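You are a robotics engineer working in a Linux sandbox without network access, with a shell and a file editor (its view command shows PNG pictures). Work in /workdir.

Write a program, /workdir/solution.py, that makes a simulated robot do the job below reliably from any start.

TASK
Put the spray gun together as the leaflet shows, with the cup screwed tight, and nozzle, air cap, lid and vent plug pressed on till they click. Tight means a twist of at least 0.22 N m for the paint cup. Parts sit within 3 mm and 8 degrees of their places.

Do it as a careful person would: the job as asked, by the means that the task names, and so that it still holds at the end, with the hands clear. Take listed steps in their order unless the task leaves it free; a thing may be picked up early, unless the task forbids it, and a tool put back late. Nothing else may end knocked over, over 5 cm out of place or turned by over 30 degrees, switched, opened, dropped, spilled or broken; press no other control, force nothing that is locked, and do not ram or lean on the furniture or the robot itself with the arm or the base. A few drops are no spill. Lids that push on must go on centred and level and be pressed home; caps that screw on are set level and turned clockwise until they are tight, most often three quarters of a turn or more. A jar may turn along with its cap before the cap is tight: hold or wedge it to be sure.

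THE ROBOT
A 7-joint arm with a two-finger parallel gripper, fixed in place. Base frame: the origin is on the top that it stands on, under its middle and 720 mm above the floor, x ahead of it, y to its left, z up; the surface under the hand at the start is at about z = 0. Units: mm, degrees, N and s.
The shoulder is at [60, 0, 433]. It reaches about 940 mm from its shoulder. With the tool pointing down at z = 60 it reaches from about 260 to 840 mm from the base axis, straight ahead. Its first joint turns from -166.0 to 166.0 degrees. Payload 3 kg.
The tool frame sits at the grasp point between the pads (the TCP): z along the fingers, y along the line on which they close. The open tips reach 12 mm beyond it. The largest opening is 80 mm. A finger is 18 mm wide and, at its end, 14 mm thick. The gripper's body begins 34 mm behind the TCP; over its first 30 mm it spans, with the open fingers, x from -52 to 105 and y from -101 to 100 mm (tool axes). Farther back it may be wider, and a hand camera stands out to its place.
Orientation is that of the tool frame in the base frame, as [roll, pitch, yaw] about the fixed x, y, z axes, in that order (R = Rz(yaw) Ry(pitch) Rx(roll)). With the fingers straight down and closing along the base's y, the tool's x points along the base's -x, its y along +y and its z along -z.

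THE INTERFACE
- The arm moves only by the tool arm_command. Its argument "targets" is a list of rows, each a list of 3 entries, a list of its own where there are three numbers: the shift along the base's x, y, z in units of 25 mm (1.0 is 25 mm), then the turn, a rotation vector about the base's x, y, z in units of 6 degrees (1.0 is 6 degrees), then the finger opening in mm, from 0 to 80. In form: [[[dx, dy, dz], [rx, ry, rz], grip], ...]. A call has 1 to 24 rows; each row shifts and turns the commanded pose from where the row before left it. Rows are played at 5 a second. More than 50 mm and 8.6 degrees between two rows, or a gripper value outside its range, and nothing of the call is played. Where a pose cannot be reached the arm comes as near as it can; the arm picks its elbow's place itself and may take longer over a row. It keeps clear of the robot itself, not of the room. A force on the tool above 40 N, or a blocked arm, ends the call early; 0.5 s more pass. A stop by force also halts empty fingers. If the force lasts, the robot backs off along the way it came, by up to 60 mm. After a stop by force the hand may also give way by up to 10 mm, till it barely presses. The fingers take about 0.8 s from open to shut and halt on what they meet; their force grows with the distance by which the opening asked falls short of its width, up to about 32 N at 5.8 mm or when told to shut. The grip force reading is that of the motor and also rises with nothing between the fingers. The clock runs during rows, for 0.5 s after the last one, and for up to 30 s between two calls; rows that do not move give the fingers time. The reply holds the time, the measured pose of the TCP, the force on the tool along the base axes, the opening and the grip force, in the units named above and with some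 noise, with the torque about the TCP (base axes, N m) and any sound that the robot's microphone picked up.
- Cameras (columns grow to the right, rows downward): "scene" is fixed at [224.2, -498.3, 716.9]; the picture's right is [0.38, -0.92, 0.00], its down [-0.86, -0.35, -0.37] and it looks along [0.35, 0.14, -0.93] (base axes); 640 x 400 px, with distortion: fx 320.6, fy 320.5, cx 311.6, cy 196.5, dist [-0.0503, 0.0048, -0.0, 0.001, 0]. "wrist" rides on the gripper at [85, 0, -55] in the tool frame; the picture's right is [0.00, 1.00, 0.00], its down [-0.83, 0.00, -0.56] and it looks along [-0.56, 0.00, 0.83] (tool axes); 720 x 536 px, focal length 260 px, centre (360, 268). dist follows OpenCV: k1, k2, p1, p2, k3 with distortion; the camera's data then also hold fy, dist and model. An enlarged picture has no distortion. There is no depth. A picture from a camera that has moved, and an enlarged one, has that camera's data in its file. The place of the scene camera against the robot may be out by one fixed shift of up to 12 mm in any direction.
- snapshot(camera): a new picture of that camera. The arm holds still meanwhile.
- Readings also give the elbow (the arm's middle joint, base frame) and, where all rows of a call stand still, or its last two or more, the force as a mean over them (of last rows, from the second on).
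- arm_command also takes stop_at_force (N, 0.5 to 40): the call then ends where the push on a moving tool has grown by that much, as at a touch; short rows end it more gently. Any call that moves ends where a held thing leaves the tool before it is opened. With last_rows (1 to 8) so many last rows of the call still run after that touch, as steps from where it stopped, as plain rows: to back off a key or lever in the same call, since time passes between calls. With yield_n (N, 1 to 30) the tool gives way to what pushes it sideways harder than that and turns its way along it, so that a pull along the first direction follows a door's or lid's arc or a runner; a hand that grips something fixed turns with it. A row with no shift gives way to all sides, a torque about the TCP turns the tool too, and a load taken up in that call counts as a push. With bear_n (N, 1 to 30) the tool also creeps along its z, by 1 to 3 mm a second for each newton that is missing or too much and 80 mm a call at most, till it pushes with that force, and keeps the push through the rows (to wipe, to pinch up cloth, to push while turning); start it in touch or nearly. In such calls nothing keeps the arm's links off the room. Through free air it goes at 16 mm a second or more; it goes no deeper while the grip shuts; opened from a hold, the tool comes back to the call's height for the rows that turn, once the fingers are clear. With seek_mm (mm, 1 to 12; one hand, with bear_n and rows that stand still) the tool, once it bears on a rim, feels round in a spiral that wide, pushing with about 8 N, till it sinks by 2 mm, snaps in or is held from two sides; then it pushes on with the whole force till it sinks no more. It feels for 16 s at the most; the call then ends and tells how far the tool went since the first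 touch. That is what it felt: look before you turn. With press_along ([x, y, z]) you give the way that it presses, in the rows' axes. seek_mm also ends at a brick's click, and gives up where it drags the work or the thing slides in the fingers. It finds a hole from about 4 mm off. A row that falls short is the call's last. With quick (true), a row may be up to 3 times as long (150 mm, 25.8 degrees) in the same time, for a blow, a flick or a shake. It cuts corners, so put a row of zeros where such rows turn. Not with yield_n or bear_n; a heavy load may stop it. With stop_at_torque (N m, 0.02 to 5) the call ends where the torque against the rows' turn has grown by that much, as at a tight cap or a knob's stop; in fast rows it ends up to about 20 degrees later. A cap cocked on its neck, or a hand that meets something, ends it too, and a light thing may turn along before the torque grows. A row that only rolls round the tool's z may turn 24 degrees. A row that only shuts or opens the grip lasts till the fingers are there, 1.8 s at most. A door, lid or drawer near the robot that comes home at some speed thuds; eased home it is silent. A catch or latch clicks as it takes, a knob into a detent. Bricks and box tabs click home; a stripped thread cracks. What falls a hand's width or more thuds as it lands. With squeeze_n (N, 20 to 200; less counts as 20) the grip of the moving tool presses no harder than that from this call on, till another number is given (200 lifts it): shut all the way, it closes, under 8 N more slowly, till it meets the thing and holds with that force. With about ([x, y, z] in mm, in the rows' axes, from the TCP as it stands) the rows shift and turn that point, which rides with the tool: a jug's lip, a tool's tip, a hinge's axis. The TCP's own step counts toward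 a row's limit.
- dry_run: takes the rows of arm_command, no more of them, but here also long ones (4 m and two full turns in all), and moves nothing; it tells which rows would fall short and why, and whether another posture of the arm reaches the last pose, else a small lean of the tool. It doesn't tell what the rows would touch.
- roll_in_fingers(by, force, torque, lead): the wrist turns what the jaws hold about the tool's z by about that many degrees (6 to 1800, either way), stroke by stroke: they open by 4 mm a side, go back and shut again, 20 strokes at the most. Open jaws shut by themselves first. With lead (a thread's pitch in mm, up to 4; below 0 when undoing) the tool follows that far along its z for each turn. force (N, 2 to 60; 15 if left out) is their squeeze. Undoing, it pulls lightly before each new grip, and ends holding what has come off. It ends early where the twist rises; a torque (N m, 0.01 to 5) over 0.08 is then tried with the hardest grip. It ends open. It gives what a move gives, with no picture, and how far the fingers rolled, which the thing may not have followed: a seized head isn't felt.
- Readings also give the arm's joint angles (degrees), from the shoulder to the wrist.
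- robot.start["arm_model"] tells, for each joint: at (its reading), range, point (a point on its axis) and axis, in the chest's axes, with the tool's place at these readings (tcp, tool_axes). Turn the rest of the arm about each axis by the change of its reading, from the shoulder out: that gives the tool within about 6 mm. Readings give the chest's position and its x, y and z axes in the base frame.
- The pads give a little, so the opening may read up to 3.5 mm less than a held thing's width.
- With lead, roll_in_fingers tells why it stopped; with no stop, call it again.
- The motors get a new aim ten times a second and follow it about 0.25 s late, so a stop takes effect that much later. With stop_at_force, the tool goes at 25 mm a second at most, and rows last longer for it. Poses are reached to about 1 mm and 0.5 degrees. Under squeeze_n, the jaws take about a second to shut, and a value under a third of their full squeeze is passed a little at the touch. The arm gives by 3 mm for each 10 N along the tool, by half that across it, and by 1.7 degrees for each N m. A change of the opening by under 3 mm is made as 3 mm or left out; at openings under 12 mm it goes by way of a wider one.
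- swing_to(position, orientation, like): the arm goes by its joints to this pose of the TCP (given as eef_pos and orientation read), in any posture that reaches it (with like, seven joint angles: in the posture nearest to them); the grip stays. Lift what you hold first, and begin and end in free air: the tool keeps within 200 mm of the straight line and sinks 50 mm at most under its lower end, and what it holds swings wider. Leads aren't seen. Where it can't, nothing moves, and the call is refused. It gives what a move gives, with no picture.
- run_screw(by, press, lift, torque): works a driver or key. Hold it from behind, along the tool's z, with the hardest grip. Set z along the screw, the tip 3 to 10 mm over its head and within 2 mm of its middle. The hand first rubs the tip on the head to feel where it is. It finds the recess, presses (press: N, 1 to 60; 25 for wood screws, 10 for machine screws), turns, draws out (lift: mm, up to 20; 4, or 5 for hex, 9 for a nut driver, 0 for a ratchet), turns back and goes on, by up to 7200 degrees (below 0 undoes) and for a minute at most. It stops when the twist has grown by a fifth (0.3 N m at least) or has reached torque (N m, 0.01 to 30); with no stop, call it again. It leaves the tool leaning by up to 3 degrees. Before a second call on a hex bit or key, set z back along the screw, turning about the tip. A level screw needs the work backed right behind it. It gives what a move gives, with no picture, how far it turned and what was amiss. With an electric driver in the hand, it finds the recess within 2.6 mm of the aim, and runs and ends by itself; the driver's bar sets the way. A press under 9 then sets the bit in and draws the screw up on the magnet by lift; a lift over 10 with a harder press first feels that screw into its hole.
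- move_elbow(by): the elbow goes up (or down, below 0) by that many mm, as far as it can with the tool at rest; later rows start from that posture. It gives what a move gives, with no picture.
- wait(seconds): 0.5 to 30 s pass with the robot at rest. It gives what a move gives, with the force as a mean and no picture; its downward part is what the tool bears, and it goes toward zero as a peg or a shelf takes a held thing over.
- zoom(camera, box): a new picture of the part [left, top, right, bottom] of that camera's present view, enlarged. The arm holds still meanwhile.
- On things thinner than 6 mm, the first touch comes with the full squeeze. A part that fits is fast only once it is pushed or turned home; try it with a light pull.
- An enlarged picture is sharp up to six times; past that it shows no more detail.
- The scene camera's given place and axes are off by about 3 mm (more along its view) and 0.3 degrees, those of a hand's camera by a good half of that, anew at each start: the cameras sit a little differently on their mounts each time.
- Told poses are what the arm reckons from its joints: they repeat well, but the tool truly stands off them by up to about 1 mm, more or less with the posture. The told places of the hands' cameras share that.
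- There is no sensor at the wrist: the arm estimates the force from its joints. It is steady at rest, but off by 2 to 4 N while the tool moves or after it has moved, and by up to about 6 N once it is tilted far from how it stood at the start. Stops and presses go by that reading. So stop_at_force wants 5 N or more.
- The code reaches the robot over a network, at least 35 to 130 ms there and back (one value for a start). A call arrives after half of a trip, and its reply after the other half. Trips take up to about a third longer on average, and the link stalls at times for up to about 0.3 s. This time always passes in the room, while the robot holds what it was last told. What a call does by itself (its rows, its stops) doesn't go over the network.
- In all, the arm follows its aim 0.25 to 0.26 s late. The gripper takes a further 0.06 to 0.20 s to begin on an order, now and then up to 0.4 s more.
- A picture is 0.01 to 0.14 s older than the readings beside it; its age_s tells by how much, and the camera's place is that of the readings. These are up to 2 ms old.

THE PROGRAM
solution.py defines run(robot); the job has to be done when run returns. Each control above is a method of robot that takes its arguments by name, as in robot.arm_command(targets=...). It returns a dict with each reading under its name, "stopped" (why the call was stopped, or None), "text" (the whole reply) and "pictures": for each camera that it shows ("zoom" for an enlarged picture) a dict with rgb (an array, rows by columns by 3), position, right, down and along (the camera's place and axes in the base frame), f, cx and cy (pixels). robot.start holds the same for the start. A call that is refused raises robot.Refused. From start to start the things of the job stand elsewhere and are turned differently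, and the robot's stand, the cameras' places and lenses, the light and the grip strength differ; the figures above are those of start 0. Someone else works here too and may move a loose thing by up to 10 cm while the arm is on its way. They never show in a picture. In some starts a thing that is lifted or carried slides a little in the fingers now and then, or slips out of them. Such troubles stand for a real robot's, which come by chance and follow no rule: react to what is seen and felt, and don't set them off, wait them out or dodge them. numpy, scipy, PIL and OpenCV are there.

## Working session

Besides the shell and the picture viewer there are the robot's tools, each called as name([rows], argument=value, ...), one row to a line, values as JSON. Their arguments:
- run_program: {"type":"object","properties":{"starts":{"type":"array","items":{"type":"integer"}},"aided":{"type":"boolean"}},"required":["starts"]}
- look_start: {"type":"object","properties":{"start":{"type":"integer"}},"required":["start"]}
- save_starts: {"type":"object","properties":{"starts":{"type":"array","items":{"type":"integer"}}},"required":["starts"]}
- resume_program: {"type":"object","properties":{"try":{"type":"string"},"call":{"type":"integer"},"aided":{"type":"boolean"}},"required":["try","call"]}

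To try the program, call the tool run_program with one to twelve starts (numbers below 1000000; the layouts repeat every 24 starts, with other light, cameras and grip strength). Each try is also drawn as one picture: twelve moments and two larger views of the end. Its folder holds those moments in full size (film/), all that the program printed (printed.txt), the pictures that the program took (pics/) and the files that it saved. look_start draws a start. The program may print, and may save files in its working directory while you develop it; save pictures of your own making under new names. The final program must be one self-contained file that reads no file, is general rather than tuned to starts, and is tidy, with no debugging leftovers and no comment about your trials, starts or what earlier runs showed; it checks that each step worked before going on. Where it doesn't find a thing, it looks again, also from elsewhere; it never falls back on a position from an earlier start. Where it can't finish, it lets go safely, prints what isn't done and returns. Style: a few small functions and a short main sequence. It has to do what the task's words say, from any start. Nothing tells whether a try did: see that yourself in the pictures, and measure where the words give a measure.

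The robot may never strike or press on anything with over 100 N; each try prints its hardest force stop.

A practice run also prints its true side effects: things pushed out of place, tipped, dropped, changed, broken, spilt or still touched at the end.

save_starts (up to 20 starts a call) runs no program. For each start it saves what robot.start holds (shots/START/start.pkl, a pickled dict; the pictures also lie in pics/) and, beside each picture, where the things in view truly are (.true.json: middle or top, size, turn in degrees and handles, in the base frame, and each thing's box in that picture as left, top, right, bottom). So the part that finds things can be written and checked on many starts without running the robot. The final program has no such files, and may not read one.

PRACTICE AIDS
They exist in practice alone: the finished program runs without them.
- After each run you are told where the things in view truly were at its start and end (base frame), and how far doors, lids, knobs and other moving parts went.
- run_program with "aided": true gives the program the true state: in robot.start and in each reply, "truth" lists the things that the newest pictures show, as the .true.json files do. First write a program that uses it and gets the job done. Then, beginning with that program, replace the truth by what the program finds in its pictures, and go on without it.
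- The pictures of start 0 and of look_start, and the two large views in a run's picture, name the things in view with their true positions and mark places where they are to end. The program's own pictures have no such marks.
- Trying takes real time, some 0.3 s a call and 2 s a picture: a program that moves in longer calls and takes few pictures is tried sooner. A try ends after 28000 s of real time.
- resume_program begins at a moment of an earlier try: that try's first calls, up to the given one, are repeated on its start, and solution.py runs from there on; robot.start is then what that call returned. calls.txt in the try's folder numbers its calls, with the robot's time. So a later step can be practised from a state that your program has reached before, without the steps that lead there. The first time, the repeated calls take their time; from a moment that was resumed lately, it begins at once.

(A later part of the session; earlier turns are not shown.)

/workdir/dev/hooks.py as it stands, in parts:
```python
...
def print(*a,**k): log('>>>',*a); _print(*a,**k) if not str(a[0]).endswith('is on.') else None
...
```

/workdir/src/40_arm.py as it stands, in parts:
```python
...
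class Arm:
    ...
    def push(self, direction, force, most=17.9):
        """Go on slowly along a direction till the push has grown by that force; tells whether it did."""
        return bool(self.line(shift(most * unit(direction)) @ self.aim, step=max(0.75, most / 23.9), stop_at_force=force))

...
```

```bash
cd /workdir; cat src/50_planning.py; cat dev/hooks.py
```

```text
# ---------------------------------------------------------------- choosing how to take and set a part

BACK_OFF = 42.0
LIFT = 14.0
STAND_OFF = 35.0

# The poses in which a part may be let go, the direction from which it comes, and from how far it is guided.
Goal = namedtuple("Goal", "poses out depth is_seat")
Plan = namedtuple("Plan", "cost tool opening posture held")


def tilt_cost(pose):
    return (angle_between(pose[..., :3, 2], -Z) / 75) ** 2


def backed(tool, distance):
    return tool @ shift((0, 0, -distance))


def hovering(tool):
    return shift(LIFT * Z) @ backed(tool, BACK_OFF)


def least_gaps(room, ways, part, opening, width):
    """For each way (ways, poses, 4, 4), the least clearance of the fingers and of the hand's body along it."""
    fingers = np.vstack([hand_balls(opening)[len(HAND_BALLS):], hand_balls(width)[len(HAND_BALLS):]])
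    return [room.tool_gap(ways.reshape(-1, 4, 4), balls, [part.name]).reshape(len(ways), -1).min(1)
            for balls in (fingers, HAND_BALLS)]


def seat_goal(part, seat):
    poses = [seat @ upright(part.seat.proud) @ spin(Z, roll) for roll in part.rolls]
    return Goal(np.array(poses), seat[:3, 2], part.seat.clear, True)


def remoteness(points):
    """How far points lie outside the ring round the robot where it works best."""
    return np.maximum(0, np.abs(norm((points - SHOULDER)[:, :2]) - 490) - 110)


def table_goal(room, bench, part, tilt, near):
    """The goal of letting a part go at this tilt on an open spot of the table, near a point."""
    spots = carry(bench.gun, grid(np.arange(-420, 421, 20), np.arange(-280, 121, 20), [0]))
    space = gap_to(room.blocks(["table", part.name]), (spots + 30 * Z)[:, None], np.zeros(1), far=150.0)
    space -= remoteness(spots) + norm(spots - near) / 10
    spot = spots[np.argmax(space)]
    poses = [shift(spot + Z) @ spin(Z, yaw) @ part.lying(tilt) @ spin(Z, roll) for yaw in range(0, 360, 30) for roll in (0, 180)]
    return Goal(np.array(poses), Z, 0.0, False)


def ways_to_set(room, part, goal, held, least=0.2):
    """Options (cost, poses) for bringing a held part to its goal and taking the hand away."""
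    tools = goal.poses @ inverse(held)
    out = [shift(goal.out * distance) @ tools for distance in np.linspace(goal.depth + STAND_OFF, 0, 5)]
    back = [backed(tools, distance) for distance in (12, 28, BACK_OFF)]
    fingers, body = least_gaps(room, np.stack(out + back, 1), part, part.width + 8, part.width)
    costs = tilt_cost(tools) + np.maximum(0, 1 - fingers / 2) + 2 * np.maximum(0, 1 - body / 10)
    return [(costs[k], [out[0][k], out[2][k], tools[k], back[-1][k]])
            for k in np.flatnonzero((fingers > least) & (body > least + 2))]


def ways_to_take(room, part, pose, gripped, grasps, for_seat):
    """Of grasps that differ only by a shift, those that are free, as (cost, tool pose, opening).

    The part lies at pose, and the closing fingers bring it to the pose gripped.
    """
    helds = np.array([grasp.held for grasp in grasps])
    tools, skin = gripped @ inverse(helds), carry(pose, part.skin)
    tips = grid([-9, 9], [-part.width / 2 - 17, part.width / 2 + 17], [-7, 12], [1]).T
    good = (tools @ tips)[:, 2].min(1) > skin[:, 2].min() + 0.6
    if for_seat:
        good &= (inverse(helds) @ tips)[:, 2].min(1) > part.band[0] - part.seat.proud
    picked = []
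    for k in np.flatnonzero(good):
        if len(picked) < 14 and (norm(helds[picked, :3, 3] - helds[k, :3, 3]) > max(2, part.length / 12)).all():
            picked.append(k)
    picked = [k for k, gap in zip(picked, room.tool_gap(tools[picked], HAND_BALLS, [part.name])) if gap > 2]
    if not picked:
        return []
    tools = tools[picked]
    costs = room.reluctance(tools) + [grasps[k].cost for k in picked]
    between = local(tools[0], skin)
    width = max(part.width, 2 * np.abs(between[(np.abs(between[:, 0]) < 12) & (between[:, 2] < 13), 1]).max(initial=0))
    ways = np.stack([backed(tools, distance) for distance in (0, 5, 10, 16, 24, 33)] + [shift(LIFT * Z) @ tools, hovering(tools)], 1)
    hand = hand_balls(width + 1.5)
    centres = np.einsum("nwij,kj->nwki", ways[:, :6, :3, :3], hand[:, :3]) + ways[:, :6, None, :3, 3]
    own = gap_to(part.blocks(pose), centres.reshape(len(tools), -1, 3), np.tile(hand[:, 3], 6), far=1.0)
    carried = np.array([room.tool_gap(way[-2:], part.balls(helds[k]), [part.name]).min() for k, way in zip(picked, ways)])
    resting = min(0, gap_to(room.blocks([part.name]), skin[None], np.zeros(len(skin)))[0])
    found = []
    for opening, extra in ((min(80.0, width + 12), 0.0), (width + 5, 1.0)):
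        fingers, body = least_gaps(room, ways, part, opening, part.width)
        beside = least_gaps(room, shift(3 * Z) @ ways[:, :4], part, opening, part.width)[0]
        total = (costs + extra + np.maximum(0, 1 - fingers / 1.5) + 3 * np.maximum(0, 1 - beside / 3.5)
                 + 3 * np.maximum(0, 1 - body / 12))
        free = (fingers > 0.5) & (body > 1) & (own > 0.5) & (carried > resting - 1) & (width < 75)
        found += [(total[k], tools[k], opening) for k in np.flatnonzero(free)]
    return sorted(found, key=lambda way: way[0])


def within_reach(tool):
    wrist = local(tool, SHOULDER) + WRIST_TO_TCP[2] * Z
    return np.hypot(norm(wrist[:2]) + WRIST_TO_TCP[0], wrist[2]) < norm(UPPER_ARM) + norm(FOREARM) + 12


def attitudes(part, pose, loose):
    """(cost, lean, gripped pose) for each way of setting the hand over a part, the likeliest first.

    With loose, the fingers may also come down askew or off centre, and turn or push the part as they shut.
    """
    standing = abs(pose[2, 2]) > 0.99
    level = pose if standing else frame(pose[:3, 3], pose[:3, 2], np.cross(Z, pose[:3, 2]))
    poses = [(0.0, level @ spin(Z, roll)) for roll in range(0, 360, 10 if standing else 5)]
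    if loose:
        middle = carry(pose, Z * sum(part.band[:2]) / 2)
        askew = [(abs(skew) / 20, shift(middle) @ spin(Z, skew) @ shift(-middle) @ level @ spin(Z, roll))
                 for skew in range(-90, 91, 15) for roll in (0, 180)]
        poses += [(cost + abs(offset) / 6, turned @ shift(offset * X))
                  for cost, turned in (poses if standing else askew) for offset in (0, -15, 15, -28, 28) if cost or offset]
    found = []
    for lean, grasps in part.grasps.items():
        release = inverse(grasps[0].held)
        for cost, gripped in poses:
            tool = gripped @ release
            if tool[2, 2] < -0.2 and abs(tool[2, 1]) < 0.7 and within_reach(tool):
                found.append((cost + abs(lean - part.leans[0]) / 40 + tilt_cost(tool) + 3 * abs(tool[2, 1]), lean, gripped))
    return sorted(found, key=lambda attitude: attitude[0])


def plan_taking(arm, part, pose, goal, loose=False):
    """The best ways to take a part so that it can also be brought to the goal."""
    plans, setting, failures, enough = [], {}, Counter(), np.inf
    for base, lean, gripped in attitudes(part, pose, loose):
        if base > enough:
            break
        if failures[lean] > (40 if part is CAP else 8) or goal.is_seat and lean > part.leans[1]:
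            continue
        for cost, tool, opening in ways_to_take(arm.room, part, pose, gripped, part.grasps[lean], goal.is_seat)[:3]:
            held = inverse(tool) @ (pose if part is CAP and goal.is_seat else gripped)
            key = tuple(np.round(held[:3] * [10, 10, 10, 0.3]).ravel())
            if key not in setting:
                set_down = arm.choose(ways_to_set(arm.room, part, goal, held), hand_balls(part.width), effort=3)
                setting[key] = set_down[0][0] if set_down else np.inf
            if np.isinf(setting[key]):
                failures[lean] += 1
                continue
            for total, _, posture in arm.choose([(base + cost, [hovering(tool), backed(tool, 20), tool])], hand_balls(80)):
                plans.append(Plan(total + setting[key], tool, opening, posture, held))
                enough = min(enough, total - min(cost, 3.5) - 0.2 + (setting[key] if part is CAP else 0))
            break
    return sorted(plans, key=lambda plan: plan.cost)


DOWNWARD = np.array([spin(X, 180) @ spin(Z, turn) @ spin(Y, tilt)
                     for turn, tilt in grid(range(0, 360, 15), (-28, -15, 0, 15, 28, 35, 42, 50))])


def openness(room, part, middle):
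    """How much room the hand and the fingers have round a part whose middle is at that point."""
    tools = shift(middle + 8 * Z) @ DOWNWARD[::3]
    gaps = np.where([within_reach(tool) for tool in tools], room.tool_gap(tools, HAND_BALLS[::-2], [part.name]), -50)
    beside = gap_to(room.blocks(["table", part.name]), middle[None, None], np.array([part.radius]), far=20.0)[0]
    return 3 * np.log(np.exp(gaps / 12).mean()) + beside / 10


def open_runs(room, part, pose):
    """The free shifts of a part along the table, with what each gains in openness, the best first."""
    blocks, skin, runs = room.blocks(["table", part.name]), carry(pose, part.skin) + Z, []
    before = openness(room, part, part.middle(pose))
    for bearing in range(0, 360, 15):
        moves = np.arange(0, 121, 10)[:, None] * heading(bearing)
        gaps = gap_to(blocks, skin + moves[:, None], np.zeros(len(skin)))
        runs += [(openness(room, part, part.middle(pose) + moves[k]) - before - k / 20, moves[k])
                 for k in (3, 5, 8, 12) if gaps[:k + 1].min() > min(0, gaps[0]) - 2]
    return sorted((run for run in runs if run[0] > 0.6), key=itemgetter(0), reverse=True)


def ways_to_push(room, part, pose, move, opening, side):
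    """Options (cost, poses) for pushing a part along the table with the finger on that side, or with both (side 0)."""
    way, skin, hand = unit(move), carry(pose, part.skin), hand_balls(opening)
    starts, across = frame(0 * Z, Z, way) @ DOWNWARD, np.cross(Z, way)
    tips = hand[(hand[:, 3] == 0) & (side * hand[:, 1] >= 0), :3] @ starts[:, :3, :3].transpose(0, 2, 1)
    heights = skin[:, 2].min() + 0.6 * min(17.0, part.width, np.ptp(skin[:, 2])) - tips[..., 2].min(1)
    low = tips[..., 2] + heights[:, None] < max(skin[:, 2].max(), skin[:, 2].min() + 8)
    behind = (skin @ way).min() - 3 - np.where(low, tips @ way, -np.inf).max(1)
    aside = (part.middle(pose) - np.average(tips, 1, np.dstack([low] * 3))) @ across
    starts[:, :3, 3] = np.column_stack([behind, aside, heights]) @ [way, across, Z]
    costs = tilt_cost(starts) + 3 * (starts[:, :3, 2] @ way) ** 2 + 2 * np.abs(starts[:, :3, 1] @ way * (starts[:, :3, 1] @ across))
    offsets = (0, -3, 3, -6, 6) if side else (0, -5, 5, -10, 10)
    starts = np.concatenate([shift(offset * across) @ starts for offset in offsets])
    costs = np.concatenate([costs + abs(offset) / 12 + abs(side) / 2 for offset in offsets]) + room.reluctance(starts)
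    ways = np.stack([backed(starts, distance) for distance in (BACK_OFF, 20, 8)]
                    + [shift(share ** 2 * move) @ starts for share in np.linspace(0, 1, 9)]
                    + [backed(shift(move) @ starts, BACK_OFF)], 1)
    for step, balls in ((3, hand[::7]), (11, hand[::7]), (3, hand), (5, hand), (2, hand), (1, hand)):
        free = room.tool_gap(ways[:, step], balls, [part.name] * (step > 3)) > 0.5
        ways, costs = ways[free], costs[free]
    ways, costs = ways[np.argsort(costs)[:80]], np.sort(costs)[:80]
    if not len(ways):
        return []
    fingers, body = least_gaps(room, ways, part, opening, opening)
    costs += 2 * np.maximum(0, 1 - fingers / 3) + 3 * np.maximum(0, 1 - body / 12)
    return [(costs[k], list(ways[k, [0, 3, 9, 11, 12]])) for k in np.argsort(costs) if fingers[k] > 0.7 and body[k] > 2][:25]


def plan_pushing(arm, part, pose):
    """The best ways to push a part to where it can be taken, as (cost, opening, poses)."""
    found = []
    for gain, move in open_runs(arm.room, part, pose):
        if found and -2 * gain > min(found, key=itemgetter(0))[0] - 1:
            break
        for opening, side in ((0, 0), (80, 1), (80, -1)):
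            options = ways_to_push(arm.room, part, pose, move, opening, side)
            found += [(cost - 2 * gain, opening, options[k][1]) for cost, k, _ in arm.choose(options, hand_balls(opening), 2)]
    return sorted(found, key=itemgetter(0))



# ================= dev hooks (not in the final program)
import pickle,time,functools,sys
np.set_printoptions(precision=2,suppress=True,linewidth=200)
FULL={'nozzle':'fluid nozzle','air cap':'air cap','strainer':'paint strainer','seal':'cup seal','cup':'paint cup','sieve':'cup sieve','lid':'cup lid','vent plug':'vent plug'}
_S=dict(n=0,job=None,calls=0,fits=[],depth=0,truth={},clock=0,log=None)
_print=print
def log(*a):
    if _S['log'] is None: _S['log']=open('log.txt','w')
    _print('%4d %5.0f'%(_S['calls'],_S['clock']),' '*_S['depth'],*a,file=_S['log'],flush=True)
def print(*a,**k): log('>>>',*a); _print(*a,**k) if not str(a[0]).endswith('is on.') else None
def dif(a,b): return np.concatenate(difference(a,b))
def keep(name,p,**kw):
    d={k:v for k,v in p.__dict__.items() if k!='smooth'}; d['rgb']=cv2.imencode('.png',d['rgb'])[1]; d.update(kw); pickle.dump(d,open(name+'.pkl','wb'))
def show(name,p,items):
    im=(255*(p.rgb/255.)**0.8).astype(np.uint8).copy()
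    for k,(shape,pose) in enumerate(items):
        P,T=shape.edges(local(pose,p.eye)); P=carry(pose,P); ok=~p.hidden(P)
        for (x,y) in p.project(P[ok]):
            if abs(x)<5000 and abs(y)<5000: cv2.circle(im,(int(x*16),int(y*16)),20,[(255,0,255),(0,255,0),(0,255,255)][k%3],-1,cv2.LINE_AA,4)
    _S['n']+=1; n='v%03d_%s'%(_S['n'],name.replace(' ','')); cv2.imwrite(n+'.jpg',im[:,:,::-1])
    j=_S['job']; keep(n,p,items=[pose for _,pose in items],gun=j.bench.gun if j.bench else None,mounted={q.name:v for q,v in j.mounted.items()},loose={q.name:v for q,v in j.loose.items()},leaflet=j.room.things.get('leaflet') and [tuple(b) for b in j.room.things['leaflet']]); return n
_SKIP=('stops so far','mean force',"joints allow a turn about the tool's z of",'clock','eef_pos','orientation','ft_force','wrist_torque','gripper_width','grasp_force','joint angles','elbow','chest position','chest axes','truth')
def _call(self,control,_f=Arm.call,**kw):
    try: r=_f(self,control,**kw)
    except Trouble as e:
        log('REFUSED',np.degrees(self.posture),self.pose[:3,3],{k:np.array(v) for k,v in kw.items() if k!='targets'}); raise
    finally: _S['calls']+=1
    if control=='swing_to': log('   swing',np.array(kw['like']).round(),'got',(np.degrees(self.posture)-kw['like']).round())
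    _S['clock']=r.get('clock',_S['clock'])
    for t in r.get('truth',[]) or []: _S['truth'][t['name']]=t
    extra=[l[:160] for l in r.get('text','').splitlines() if l.split(':')[0] not in _SKIP and not l.startswith('stopped')] if control not in('zoom','snapshot') else []
    extra=[l for l in extra if l!='every row is in reach']
    opts={k:v for k,v in kw.items() if k not in('targets','press_along','position','like','orientation','box','camera')}
    if control!='arm_command' and control not in('zoom','snapshot','swing_to','dry_run') or extra or r.get('stopped') or 'bear_n' in kw:
        j=_S['job']; G=j.bench.gun if j and j.bench else BASE
        log('  .',control,opts,'at',local(G,self.pose[:3,3]),'F',self.force@G[:3,:3],'w',self.width,r.get('stopped') or '',extra)
    return r
Arm.call=_call
def _pic(self,points=None,_f=Arm.picture):
    _S['pic']=p=_f(self,points); return p
Arm.picture=_pic
def _init(self,robot,_f=Job.__init__): _f(self,robot); _S['job']=self
Job.__init__=_init
def _fit(shape,guess,*a,_f=fit,**k):
    r=_f(shape,guess,*a,**k); _S['fits'].append((shape,guess,*r)); return r
fit=_fit
def coloured(*a,_f=coloured):
    _S['col']=r=_f(*a); return r
def wrap(name,after=None):
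    f=globals()[name]
    def g(*a,**k):
        t=time.process_time(); n=len(_S['fits']); j=_S['job']; held=j.arm.held; loose=dict(j.loose)
        if after is None: log(name,*[x.name for x in a if isinstance(x,Part)])
        _S['depth']+=1
        try: r=f(*a,**k)
        finally: _S['depth']-=1
        if after: log(name,*after(r,a,_S['fits'][n:],dict(held=held,loose=loose)),'%.1fs'%(time.process_time()-t))
        return r
    globals()[name]=g
def _tr(part,pose):
    t=_S['truth'].get(FULL[part.name]); return ('err',part.middle(pose)-t['centre']) if t else ()
def _best(F): return max(F,key=lambda f:f[3])
def _gl(p): return local(_S['job'].bench.gun,p)
def _plans(r,a,F,o):
    pl=r[0][0]; return a[1].name,'MOVE' if r[1] else 'direct','c%.1f lean %.0f tilt %.0f open %.0f'%(pl.cost,np.degrees(np.arctan2(-pl.held[0,2],-pl.held[2,2])),angle_between(pl.tool[:3,2],-Z),pl.opening-a[1].width),'held',pl.held[:3,3],'at',_gl(a[1].middle(a[0].loose[a[1]])).round()
for n in 'push_clear take close_on lay_down put_on screw_tight get_clear survey'.split(): wrap(n)
wrap('calibrate_camera',lambda r,a,F,o:(['%.2f'%f[3] for f in F],dif(a[0].told_mount,a[0].mount)))
wrap('find_gun',lambda r,a,F,o:(r[:3,3],sorted(['%.2f'%f[3] for f in F])[::-1][:5],show('gun',_S['pic'],[(GUN,r)])))
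wrap('measure_gun',lambda r,a,F,o:(dif(*F[-1][1:3]),'%.2f'%F[-1][3]))
wrap('find_leaflet',lambda r,a,F,o:('%.2f'%r.score,_gl(r.pose[:3,3]),a[0].table_colour,show('leaflet',a[0],[])))
wrap('part_sightings',lambda r,a,F,o:(a[1].name,[('%.2f/%.2f'%(s.score,s.share),_gl(a[1].middle(s.pose)).round().tolist(),round(float(angle_between(s.pose[:3,2],Z)))) for s in r]))
wrap('identify',lambda r,a,F,o:(show('survey',a[1],[(p.shape,a[0].loose[p]) for p in a[2] if p in a[0].loose]),[p.name for p in a[2] if p not in a[0].loose]))
wrap('best_sighting',lambda r,a,F,o:(show('close'+a[1].name,a[2],[(a[1].shape,r.pose)]),))
wrap('choose_taking',_plans)
wrap('look_before_taking',lambda r,a,F,o:(dif(o['loose'][a[1]],a[0].loose[a[1]]),'%.2f %.2f'%(F[0][3],_best(F)[3]),*_tr(a[1],a[0].loose[a[1]]),show('pre'+a[1].name,_S['pic'],[(a[1].shape,a[0].loose[a[1]])])))
wrap('look_in_hand',lambda r,a,F,o:(r,dif(o['held'],a[0].arm.held),'%.2f'%F[0][3],'%.2f'%_best(F)[3] if len(F)>1 else '','w',a[0].arm.width,*_tr(a[0].arm.part,a[0].arm.pose@a[0].arm.held),show('hand'+a[0].arm.part.name,_S['pic'],[(a[0].arm.part.shape,a[0].arm.pose@a[0].arm.held)])))
wrap('look_at_seat',lambda r,a,F,o:(_gl(F[-1][2][:3,3]),'%.2f'%F[-1][3],show('seat'+a[1].name,r[1],[(F[-1][0],F[-1][2])]) if a[0].arm.part else ''))
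wrap('look_on_gun',lambda r,a,F,o:(r if r is None else r[:3,3],'%.2f'%_best(F[1:])[3],'col %.2f'%_S['col'],'HELD' if a[0].arm.part else '','tilt %.1f'%(angle_between(r[:3,2],Z) if r is not None else -1),_gl(_S['truth'][FULL[a[1].name]]['centre'])-carry(a[1].seat.pose,Z*a[1].length/2) if _S['truth'] else '',show('on'+a[1].name,_S['pic'],[(_best(F[1:])[0],_best(F[1:])[2] if r is None else F[0][2]@a[1].seat.pose@r),(F[0][0],F[0][2])])))
def _trace(self,poses,_f=Arm.trace,**k):
    if len(poses)>3 and self.part and not k and sys._getframe(1).f_code.co_name=='carry_to_best':
        e=self.room.postures_along([self.pose]+poses,self.balls(),self.posture[None])[1]; r=_f(self,poses,**k)
        log('carry',len(poses),'top %.0f'%max(p[2,3] for p in poses),np.degrees(self.posture).round(),'off',np.degrees(self.posture-e[0]).round() if len(e) else None); return r
    return _f(self,poses,**k)
Arm.trace=_trace
def _gtb(self,o,_f=Arm.go_to_best):
    if self.part: log('SWING with part')
    return _f(self,o)
Arm.go_to_best=_gtb
wrap('with_horns',lambda r,a,F,o:(None if r is None else ('by %.0f'%norm(difference(a[1],r)[1]),'level %.1f'%np.degrees(np.arcsin(r[2,0]))),))
wrap('feel_in',lambda r,a,F,o:(r,))
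wrap('press_home',lambda r,a,F,o:(r,a[0].arm.heard))
```

```bash
cd /workdir; for p in nozzle aircap lid ventplug; do echo $p; grep -h "look_on_gun.*HELD.*_on$p" runs/02[5-9]*/log.txt runs/03*/log.txt | sed 's/.*look_on_gun//' | python3 -c "
import sys,re
o=[]
for l in sys.stdin:
    m=re.search(r'\[\s*(\S+)\s+(\S+)\s+(\S+)\s*\].*tilt (\S+)',l)
    if m: o.append((float(m.group(4)),float(m.group(3))))
print(' '.join('%.1f(%.1f)'%x for x in sorted(o)))
"; done; grep -c "" runs/03*/log.txt | wc -l; grep -h ">>> Trouble" runs/03[0-5]*/log.txt | sed 's/.*>>> //' | sort | uniq -c | sort -rn
```

```text
nozzle
0.0(3.9) 0.0(4.4) 0.1(3.7) 0.1(3.8) 0.1(4.1) 0.1(4.2) 0.1(4.4) 0.1(4.5) 0.2(3.6) 0.2(3.9) 0.2(4.1) 0.2(4.1) 0.2(4.3) 0.2(4.3) 0.3(2.7) 0.3(3.3) 0.3(3.4) 0.3(4.0) 0.3(4.0) 0.3(4.4) 0.4(2.9) 0.4(3.0) 0.4(3.4) 0.4(3.6) 0.4(3.6) 0.4(4.1) 0.4(4.2) 0.4(4.3) 0.4(4.3) 0.5(2.7) 0.5(3.5) 0.5(3.7) 0.5(3.9) 0.5(4.3) 0.6(4.0) 0.6(4.5) 0.7(3.6) 0.7(4.1) 0.7(4.5) 0.8(3.1) 1.0(3.8) 1.2(4.0) 1.5(3.5) 2.5(3.6) 2.6(3.6) 3.2(3.2) 3.7(3.8) 4.0(3.3) 4.2(3.1) 4.6(3.9) 4.7(3.8) 5.0(3.6) 5.2(2.9) 5.5(3.5) 5.8(3.5) 6.5(3.8) 7.3(4.1)
aircap
0.1(-0.3) 0.1(-0.3) 0.1(-0.2) 0.1(-0.1) 0.1(0.3) 0.1(1.6) 0.1(5.0) 0.2(-1.1) 0.2(-0.3) 0.2(-0.3) 0.2(-0.2) 0.2(-0.1) 0.2(0.5) 0.2(0.8) 0.2(1.5) 0.2(1.8) 0.2(2.5) 0.2(4.6) 0.2(5.9) 0.3(-0.8) 0.3(-0.7) 0.3(-0.3) 0.3(-0.3) 0.3(-0.3) 0.3(-0.2) 0.3(-0.2) 0.3(-0.2) 0.3(-0.0) 0.3(-0.0) 0.3(0.2) 0.3(1.5) 0.3(1.6) 0.3(29.7) 0.4(-1.1) 0.4(-0.8) 0.4(-0.8) 0.4(-0.5) 0.4(-0.4) 0.4(-0.1) 0.4(0.0) 0.4(1.1) 0.4(1.8) 0.4(6.1) 0.5(-1.2) 0.5(-0.4) 0.5(-0.2) 0.5(0.3) 0.5(0.3) 0.5(0.7) 0.5(2.2) 0.5(5.5) 0.5(6.0) 0.6(-0.5) 0.6(-0.3) 0.6(0.0) 0.6(1.6) 0.6(1.8) 0.7(-0.2) 0.7(0.2) 0.7(0.3) 0.7(30.1) 0.9(4.8) 1.0(1.2) 1.2(30.2) 1.3(29.7) 1.6(4.6) 1.8(3.0) 1.9(6.8) 2.9(30.1) 3.7(29.9)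 4.1(30.5) 4.6(5.3) 40.4(31.7)
lid
0.0(1.4) 0.1(-0.8) 0.1(-0.4) 0.1(-0.3) 0.1(-0.3) 0.1(0.2) 0.1(0.3) 0.1(0.5) 0.1(0.7) 0.1(0.8) 0.1(0.9) 0.1(1.5) 0.1(1.7) 0.1(1.8) 0.1(1.8) 0.2(-0.6) 0.2(-0.1) 0.2(0.2) 0.2(0.4) 0.2(0.4) 0.2(0.5) 0.2(0.6) 0.2(0.7) 0.2(0.8) 0.2(0.8) 0.2(0.8) 0.2(1.0) 0.2(1.1) 0.2(1.1) 0.2(1.4) 0.2(1.6) 0.2(1.7) 0.2(1.9) 0.2(2.0) 0.2(2.3) 0.2(2.5) 0.3(-0.2) 0.3(0.1) 0.3(0.3) 0.3(0.5) 0.3(0.6) 0.3(0.7) 0.3(1.6) 0.3(1.8) 0.3(2.1) 0.3(2.1) 0.4(0.8) 0.4(1.8) 0.9(1.9) 4.5(2.6) 8.6(4.8)
ventplug
0.0(4.2) 0.1(0.1) 0.1(0.2) 0.1(0.6) 0.1(2.0) 0.2(1.7) 0.2(2.6) 0.2(2.8) 0.2(4.7) 0.3(1.3) 0.3(1.6) 0.3(3.5) 0.3(4.1) 0.4(1.0) 0.4(1.2) 0.4(1.4) 0.4(2.0) 0.4(2.3) 0.4(2.5) 0.4(4.9) 0.5(-0.1) 0.5(1.9) 0.5(1.9) 0.5(2.2) 0.5(2.3) 0.5(2.5) 0.5(4.2) 0.5(12.0) 0.6(0.8) 0.6(1.3) 0.6(1.8) 0.6(1.8) 0.6(4.4) 0.6(4.5) 0.7(1.6) 0.7(2.6) 0.8(2.0) 0.8(4.2) 0.9(1.3) 1.0(1.6) 1.1(2.4) 1.2(1.0) 1.3(2.4) 1.4(0.1) 1.4(4.4) 1.5(-0.4) 2.1(5.8) 2.2(6.3) 2.4(4.7) 2.5(4.7) 3.4(6.7) 4.6(4.7)
33
     10 Trouble with the vent plug: it could not be taken the right way.
      9 Trouble with the vent plug: out of reach.
      8 Trouble with the seal: it was stopped on its way.
      5 Trouble with the lid: it is not in the fingers.
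      5 Trouble with the cup: it is not in the fingers.
      3 Trouble with the vent plug: it is not in the fingers.
      3 Trouble with the sieve: it is not in the fingers.
      3 Trouble with the seal: a move fell short.
      3 Trouble with the air cap: it is not in the fingers.
      3 Trouble with the air cap: it is no longer where it was.
      2 Trouble with the vent plug: a swing was stopped: the arm was blocked; the commanded pose is now the measured one.
      2 Trouble with the air cap: it is not on the gun.
      1 Trouble with the vent plug: the fingers met something.
      1 Trouble with the vent plug: a swing was stopped: the arm was blocked (forearm on something outside); the commanded pose is now the measured one.
      1 Trouble with the vent plug: a move was stopped: stopped in row 2: the arm was blocked; the commanded pose is now the measured one.
      1 Trouble with the strainer: it is not in the fingers.
      1 Trouble with the seal: it is not in the fingers.
      1 Trouble with the seal: a move was stopped: stopped in row 3: the force on the tool passed its limit at 40 N (the readings are from after the stop); the commanded pose is now the measured one.
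      1 Trouble with the nozzle: it is not on the gun.
      1 Trouble with the air cap: it was not found.
```

```bash
cd /workdir; for d in runs/02[5-9]* runs/03*; do [ -f $d/log.txt ] || continue; t=$(grep -m1 "look_on_gun.*HELD.*_onnozzle" $d/log.txt | sed 's/.*tilt \([0-9.]*\).*/\1/'); if [ -n "$t" ] && python3 -c "import sys; sys.exit(0 if $t>2.4 else 1)"; then echo "== $d $t"; grep -m1 "choose_taking nozzle" $d/log.txt | cut -c12-120; awk '/look_at_seat.*seatnozzle/{f=1} f{print} /The nozzle is on|Trouble with the nozzle/{exit}' $d/log.txt | grep -E "stop_at_force|look_on_gun" | sed 's/stopped in row.*after the stop)[^[]*/S/; s/arm_command//; s/stop_at_force//; s/  */ /g' | cut -c9-100; fi; done 2>&1 | head -150
```

```text
== runs/027_start9 2.6
  choose_taking nozzle direct c1.6 lean -90 tilt 1 open 12 held [-14.23   0.     7.2 ] at [213. -21.  27.] 1.
 {'': 8} at [ 56.77 0.84 132.9 ] F [ 0.9 1.3 -2.4] w 17.8 stopped in row 13: the force on th
 {'': 15} at [ 55.57 0.74 133.1 ] F [ 0.3 0.9 -2.5] w 17.8 stopped in row 11: the force on t
ook_on_gun [-0. -0.04 3.65] 0.69 col 0.62 HELD tilt 2.6 [4.7 0.74 1. ] v013_onnozzle 0.4s
ook_on_gun [ 0.15 -0.14 3.78] 0.71 col 0.64 tilt 2.2 [4.7 0.74 1. ] v014_onnozzle 0.3s
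. {'': 7} at [ 70.27 0.14 127.4 ] F [ 0.3 1.1 -0.6] w 14.4 stopped in row 15: the force on t
. {'': 24} at [ 65.87 0.24 127.2 ] F [-0.2 -0. 0.8] w 14.4 stopped in row 20: the force on t
look_on_gun [-0.21 -0.02 0.07] 0.68 col 0.69 tilt 0.8 [-0.3 0.74 0. ] v015_onnozzle 0.3s
== runs/028_start13 7.3
  choose_taking nozzle direct c2.1 lean -90 tilt 0 open 12 held [-14.22   0.     7.2 ] at [213. -20.  27.] 1.
 {'': 8} at [ 58.64 0.91 132.8 ] F [-1.06 -0.78 -0.5 ] w 17.6 stopped in row 10: the force o
 {'': 15} at [ 55.32 0.69 135.7 ] F [-1.77 -0.5 2.8 ] w 17.5 stopped in row 14: the force on
ook_on_gun [-0.02 -0.03 4.12] 0.73 col 0.65 HELD tilt 7.3 [3.68 0.55 2. ] v012_onnozzle 0.8s
ook_on_gun [ 0.04 -0.04 4.45] 0.66 col 0.68 tilt 7.2 [3.68 0.55 2. ] v013_onnozzle 0.3s
. {'': 7} at [ 71.02 0.28 128.1 ] F [-0.14 0.14 -0.7 ] w 14.0 stopped in row 14: the force o
. {'': 24} at [ 70.67 0.35 129.4 ] F [ 1.06 -0.07 -0.8 ] w 14.0 stopped in row 14: the force
. {'': 32} at [ 68.69 0.49 129.7 ] F [-1.56 0.14 0.3 ] w 14.0 stopped in row 18: the force o
look_on_gun [-0.04 -0.1 0.93] 0.70 col 0.70 tilt 3.9 [0.14 1.26 1. ] v014_onnozzle 0.3s
== runs/028_start14 4.0
  choose_taking nozzle direct c2.1 lean -90 tilt 0 open 12 held [-14.23  -0.     7.2 ] at [213. -20.  27.] 1.
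 {'': 8} at [ 58.06 0.33 132.1 ] F [-0.71 0.85 -0.9 ] w 17.8 stopped in row 11: the force on
 {'': 15} at [ 55.44 0.54 133.5 ] F [-1.98 0.42 1.6 ] w 17.8 stopped in row 13: the force on
ook_on_gun [-0.03 -0.01 3.3 ] 0.79 col 0.60 HELD tilt 4.0 [3.31 0.47 1. ] v013_onnozzle 0.8s
ook_on_gun [ 0.1 -0.12 3.33] 0.75 col 0.64 tilt 3.9 [3.31 0.47 1. ] v014_onnozzle 0.3s
 {'': 7} at [ 69.16 0.41 128.6 ] F [ 0.57 0.57 -1.4 ] w 14.3 stopped in row 15: the force on
. {'': 24} at [ 65.34 0.26 128.1 ] F [ 1.7 0.71 -1.2 ] w 14.3 stopped in row 18: the force o
look_on_gun [-0.04 -0.02 0.25] 0.68 col 0.68 tilt 0.5 [-0.93 0.46 0. ] v015_onnozzle 0.3s
== runs/028_start15 3.2
  choose_taking nozzle direct c1.7 lean -90 tilt 1 open 12 held [-14.22   0.     7.2 ] at [213. -22.  27.] 1.
 {'': 8} at [ 58.63 0.53 132.3 ] F [ 1.7 -1.6 -0.5] w 17.8 stopped in row 11: the force on t
 {'': 15} at [ 55.53 0.53 133.1 ] F [ 1.7 -0.8 -0.3] w 17.8 stopped in row 13: the force on 
ook_on_gun [-0.07 -0.02 3.25] 0.77 col 0.65 HELD tilt 3.2 [4.25 0.83 1. ] v011_onnozzle 0.8s
ook_on_gun [ 0.07 -0.12 3.36] 0.73 col 0.72 tilt 3.2 [4.25 0.83 1. ] v012_onnozzle 0.3s
 {'': 7} at [ 70.23 0.63 128.6 ] F [ 2.6 0.4 -0.9] w 14.4 stopped in row 13: the force on th
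. {'': 24} at [ 66.33 0.23 128.6 ] F [ 0.4 -1.5 -1. ] w 14.4 stopped in row 19: the force on
look_on_gun [-0.05 -0.01 0.1 ] 0.69 col 0.73 tilt 0.3 [0.25 0.83 0. ] v013_onnozzle 0.3s
== runs/029_start17 5.2
  choose_taking nozzle direct c2.2 lean -90 tilt 1 open 12 held [-14.23  -0.     7.2 ] at [212. -21.  27.] 2.
 {'': 8} at [ 57.65 0.4 132.8 ] F [-0.5 -0.78 1.1 ] w 17.7 stopped in row 10: the force on t
 {'': 15} at [ 54.12 0.4 134.7 ] F [-1.7 -0.14 2.6 ] w 17.7 stopped in row 15: the force on 
ook_on_gun [0.1 0.01 2.87] 0.71 col 0.65 HELD tilt 5.2 [2.69 1.47 1. ] v014_onnozzle 0.7s
look_on_gun [ 0.17 -0.11 3.08] 0.69 col 0.68 tilt 5.0 [2.69 1.47 1. ] v015_onnozzle 0.4s
. {'': 7} at [ 69.39 0.25 128.8 ] F [ 1.41 -0.57 -1.4 ] w 14.0 stopped in row 13: the force 
. {'': 24} at [ 65.64 0.18 128.4 ] F [ 2.62 -1.06 -2.3 ] w 14.0 stopped in row 17: the force
look_on_gun [ 0.12 -0.03 0.34] 0.68 col 0.71 tilt 1.6 [-0.85 0.76 0. ] v016_onnozzle 0.4s
== runs/030_start15 5.5
  choose_taking nozzle direct c1.7 lean -90 tilt 1 open 12 held [-14.23   0.     7.2 ] at [212. -22.  27.] 1.
 {'': 8} at [ 58.07 0.73 133.6 ] F [ 2.7 2.4 -1. ] w 17.8 stopped in row 12: the force on th
 {'': 15} at [ 55.27 0.54 135.4 ] F [-0.8 3.2 0.6] w 17.5 stopped in row 14: the force on th
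ook_on_gun [-0.11 -0.02 3.49] 0.79 col 0.64 HELD tilt 5.5 [4.19 0.74 1. ] v012_onnozzle 0.6s
ook_on_gun [ 0.04 -0.12 3.47] 0.74 col 0.73 tilt 5.3 [4.19 0.74 1. ] v013_onnozzle 0.3s
 {'': 7} at [ 70.37 0.52 128.6 ] F [ 2. -0. -1.1] w 13.9 stopped in row 12: the force on the
 {'': 24} at [ 66.47 0.33 129.4 ] F [ 1.2 -0.1 -0.5] w 13.9 stopped in row 19: the force on 
look_on_gun [-0.06 -0.01 -0. ] 0.69 col 0.75 tilt 0.4 [0.19 0.74 0. ] v014_onnozzle 0.3s
== runs/030_start17 4.2
  choose_taking nozzle direct c2.2 lean -90 tilt 1 open 12 held [-14.22   0.     7.2 ] at [213. -21.  27.] 1.
 {'': 8} at [ 58.08 0.56 132.5 ] F [-0.07 -0.92 0.7 ] w 17.7 stopped in row 10: the force on
 {'': 15} at [ 54.68 0.42 133.9 ] F [-1.2 -0.35 2.7 ] w 17.7 stopped in row 14: the force on
ook_on_gun [ 0.13 -0. 3.06] 0.68 col 0.62 HELD tilt 4.2 [2.9 1.56 1. ] v012_onnozzle 0.6s
ook_on_gun [ 0.16 -0.11 3.19] 0.70 col 0.69 tilt 4.0 [3.61 0.85 1. ] v013_onnozzle 0.3s
 {'': 7} at [ 69.39 0.41 128.7 ] F [ 0.49 -0.5 0.3 ] w 14.0 stopped in row 15: the force on 
 {'': 24} at [ 65.78 0.76 128.9 ] F [ 0.92 -2.05 -0.3 ] w 14.0 stopped in row 18: the force 
look_on_gun [ 0.13 -0.02 0.15] 0.66 col 0.71 tilt 0.7 [-0.63 0.85 0. ] v014_onnozzle 0.3s
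== runs/030_start19 6.5
  choose_taking nozzle direct c1.9 lean -90 tilt 1 open 12 held [-14.22   0.     7.2 ] at [213. -20.  27.] 1.
 {'': 8} at [ 57.72 -0.26 133.1 ] F [ 2.3 1.31 -0.2 ] w 17.7 stopped in row 11: the force on
 {'': 15} at [ 53.92 -0.27 135.2 ] F [-0.8 0.6 0.6] w 17.7 stopped in row 16: the force on t
ook_on_gun [ 0.08 -0.03 3.82] 0.74 col 0.68 HELD tilt 6.5 [ 2.95 -0.57 2. ] v012_onnozzle 0.
ook_on_gun [ 0.11 -0.02 3.94] 0.70 col 0.73 tilt 6.7 [ 2.95 -0.57 2. ] v013_onnozzle 0.3s
 {'': 7} at [ 69.82 -0.02 128.4 ] F [ 4.19 1.81 -0.4 ] w 14.5 stopped in row 14: the force o
 {'': 24} at [ 68.12 -0.53 129.2 ] F [2.2 0.21 0.7 ] w 14.5 stopped in row 15: the force on 
look_on_gun [ 0.07 -0.07 1.13] 0.72 col 0.68 tilt 4.7 [-0.05 -0.58 1. ] v014_onnozzle 0.3s
== runs/031_start75 4.6
  choose_taking nozzle direct c1.9 lean -90 tilt 1 open 12 held [-14.22   0.     7.2 ] at [212. -21.  28.] 1.
 {'': 8} at [ 58.16 -0.78 132.6 ] F [ 1.1 -1. -1.7] w 17.8 stopped in row 11: the force on t
 {'': 15} at [ 56.36 -0.78 133.9 ] F [ 0.9 -1.7 0.2] w 17.8 stopped in row 14: the force on 
ook_on_gun [-0.01 -0.04 3.93] 0.81 col 0.64 HELD tilt 4.6 [ 3.08 -0.38 1. ] v012_onnozzle 0.
ook_on_gun [ 0.04 -0.13 4. ] 0.72 col 0.72 tilt 4.6 [ 3.08 -0.38 1. ] v013_onnozzle 0.3s
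 {'': 7} at [ 69.86 0.11 127.8 ] F [ 1.6 0.4 -0.7] w 14.1 stopped in row 14: the force on th
. {'': 24} at [ 69.36 -0.19 128.8 ] F [ 0.8 -0.4 1.4] w 14.1 stopped in row 17: the force on
. {'': 27} at [ 65.66 -0.19 127.3 ] F [-0.7 1.3 -0.1] w 14.4 stopped in row 20: the force on
. {'': 33} at [ 65.26 -0.38 128. ] F [ 1.4 0.8 -0.4] w 14.1 stopped in row 18: the force on 
look_on_gun [-0.01 -0.02 0.21] 0.69 col 0.69 tilt 0.8 [-0.92 -0.38 0. ] v014_onnozzle 0.3s
== runs/031_start80 4.7
  choose_taking nozzle direct c2.1 lean -90 tilt 1 open 12 held [-14.23  -0.     7.2 ] at [215. -20.  27.] 1.
. {'': 8} at [ 58.24 0.54 131.6 ] F [-0.36 1.48 -0.9 ] w 17.7 stopped in row 12: the force o
. {'': 15} at [ 55.98 0.82 132.7 ] F [-2.27 0.98 -0.1 ] w 17.7 stopped in row 14: the force 
look_on_gun [ 0. -0.03 3.8 ] 0.73 col 0.64 HELD tilt 4.7 [4.97 1.17 1. ] v013_onnozzle 0.6s
look_on_gun [ 0.15 -0.13 3.85] 0.71 col 0.69 tilt 4.5 [4.97 1.17 1. ] v014_onnozzle 0.3s
. {'': 7} at [ 71.46 0.23 128.3 ] F [-0. 0.71 -1.1 ] w 14.6 stopped in row 12: the force on 
. {'': 24} at [ 69.63 -0.34 128.9 ] F [-0.57 0.85 -0.6 ] w 14.3 stopped in row 15: the force
 . {'': 27} at [ 67.36 -0.21 128.8 ] F [ 1.91 0.08 -1.4 ] w 14.6 stopped in row 19: the forc
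 . {'': 33} at [ 66.94 0.07 129.1 ] F [ 3.6 1.64 -1. ] w 14.6 stopped in row 19: the force o
 look_on_gun [ 0.04 -0.01 0.09] 0.68 col 0.70 tilt 0.6 [1.44 0.45 0. ] v015_onnozzle 0.3s
== runs/032_start91 2.5
  choose_taking nozzle direct c1.9 lean -90 tilt 1 open 12 held [-14.23   0.     7.2 ] at [214. -20.  27.] 1.
 {'': 8} at [ 57.96 0.56 133.2 ] F [ 1.4 2.3 -0.9] w 17.6 stopped in row 11: the force on th
 {'': 15} at [ 55.76 0.36 133.8 ] F [ 1.7 1.1 -1.5] w 17.6 stopped in row 13: the force on t
ook_on_gun [-0.04 -0.02 3.6 ] 0.66 col 0.70 HELD tilt 2.5 [4.39 0.76 1. ] v012_onnozzle 0.6s
ook_on_gun [ 0.07 -0.13 3.91] 0.69 col 0.72 tilt 2.7 [4.39 0.76 1. ] v013_onnozzle 0.3s
 {'': 7} at [ 71.06 0.09 128.3 ] F [ 0.99 2.6 -0.6 ] w 13.7 stopped in row 13: the force on 
 {'': 24} at [ 66.86 -0.02 129. ] F [ 1. 1.5 -0.1] w 13.7 stopped in row 20: the force on th
. {'': 27} at [ 66.66 0.08 128.6 ] F [ 1.69 2.7 -1.9 ] w 13.7 stopped in row 16: the force o
look_on_gun [ 0.04 -0.01 0.09] 0.64 col 0.72 tilt 0.2 [0.39 0.75 0. ] v014_onnozzle 0.6s
== runs/034_start91 3.7
  choose_taking nozzle direct c1.9 lean -90 tilt 1 open 12 held [-14.23  -0.     7.2 ] at [214. -20.  28.] 1.
 {'': 8} at [ 57.43 0.6 133.1 ] F [ 1.6 0.4 -0.1] w 17.6 stopped in row 11: the force on the
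 {'': 15} at [ 55.73 0.7 134.1 ] F [ 0.6 -0.2 0.1] w 17.6 stopped in row 12: the force on th
ook_on_gun [-0.03 -0.03 3.83] 0.67 col 0.70 HELD tilt 3.7 [4.45 0.9 1. ] v012_onnozzle 0.5s
ook_on_gun [ 0.15 -0.14 4.12] 0.69 col 0.72 tilt 3.7 [4.45 0.9 1. ] v013_onnozzle 0.5s
. {'': 7} at [ 71.63 0.31 128. ] F [ 1.6 2.4 -1.1] w 13.7 stopped in row 12: the force on th
. {'': 24} at [ 67.23 -0.19 128.9 ] F [ 2.9 -0.1 -0.2] w 13.7 stopped in row 21: the force o
 . {'': 27} at [ 66.83 0.61 128.3 ] F [ 4.3 2.3 -1.1] w 13.7 stopped in row 15: the force on
 look_on_gun [-0.03 -0.02 0.1 ] 0.63 col 0.72 tilt 0.2 [0.45 0.9 0. ] v014_onnozzle 0.5s
== runs/034_start92 5.0
  choose_taking nozzle direct c2.0 lean -90 tilt 1 open 12 held [-14.23   0.     7.2 ] at [213. -21.  27.] 1.
 {'': 8} at [ 57.49 0.21 132.7 ] F [-0.1 -0.4 0.8] w 17.7 stopped in row 12: the force on th
 {'': 15} at [ 55.29 0.2 133.4 ] F [-1.1 -0.4 1.9] w 17.7 stopped in row 12: the force on th
ook_on_gun [-0.06 -0.02 3.64] 0.72 col 0.66 HELD tilt 5.0 [3.02 0.2 2. ] v013_onnozzle 0.5s
ook_on_gun [ 0.12 -0.13 3.77] 0.68 col 0.72 tilt 4.8 [3.02 0.2 2. ] v014_onnozzle 0.3s
. {'': 7} at [ 70.59 -0.39 128.7 ] F [ 1.7 -1. 1.1] w 13.9 stopped in row 13: the force on t
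. {'': 24} at [ 69.69 -0.39 129.1 ] F [ 2.8 -0.5 1.1] w 13.9 stopped in row 15: the force on
 . {'': 27} at [ 66.59 -0.49 128.1 ] F [ 2.1 -0.6 -0.6] w 13.9 stopped in row 17: the force 
 . {'': 33} at [ 65.69 -0.19 128.6 ] F [ 2.7 0.4 -1.9] w 13.9 stopped in row 18: the force o
 look_on_gun [ 0.1 -0.01 0.02] 0.65 col 0.70 tilt 0.3 [-0.98 0.2 0. ] v015_onnozzle 0.5s
== runs/035_start111 5.8
  choose_taking nozzle direct c1.5 lean -90 tilt 1 open 12 held [-14.23   0.     7.2 ] at [213. -21.  28.] 1.
 {'': 8} at [ 56.79 -1.01 132.9 ] F [ 1.59 -1.61 0.7 ] w 17.8 stopped in row 13: the force o
 {'': 15} at [ 54.59 -1.09 134.5 ] F [-1.81 -1.59 4.5 ] w 17.8 stopped in row 12: the force 
ook_on_gun [ 0.06 -0.05 3.54] 0.74 col 0.62 HELD tilt 5.8 [ 4.81 -0.9 2. ] v013_onnozzle 0.5
ook_on_gun [ 0.01 -0.04 3.93] 0.73 col 0.68 tilt 6.0 [ 4.81 -0.9 2. ] v014_onnozzle 0.3s
. {'': 7} at [ 70.7 0.52 128.7 ] F [ 2.29 -1.01 -0.4 ] w 14.5 stopped in row 12: the force o
 . {'': 24} at [ 70.2 0.22 128.9 ] F [ 2.3 -0.61 -0.1 ] w 14.5 stopped in row 15: the force 
 . {'': 27} at [ 69.49 -0.37 128.8 ] F [ 2.89 -2.72 1.1 ] w 14.8 stopped in row 16: the forc
 . {'': 33} at [ 68.09 -0.97 128.8 ] F [ 1. -0.01 0.2 ] w 23.6 stopped in row 20: the force 
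 look_on_gun None 0.33 col 0.00 tilt -1.0 [ 37.72 -18.08 -114. ] v015_onnozzle 0.5s
```

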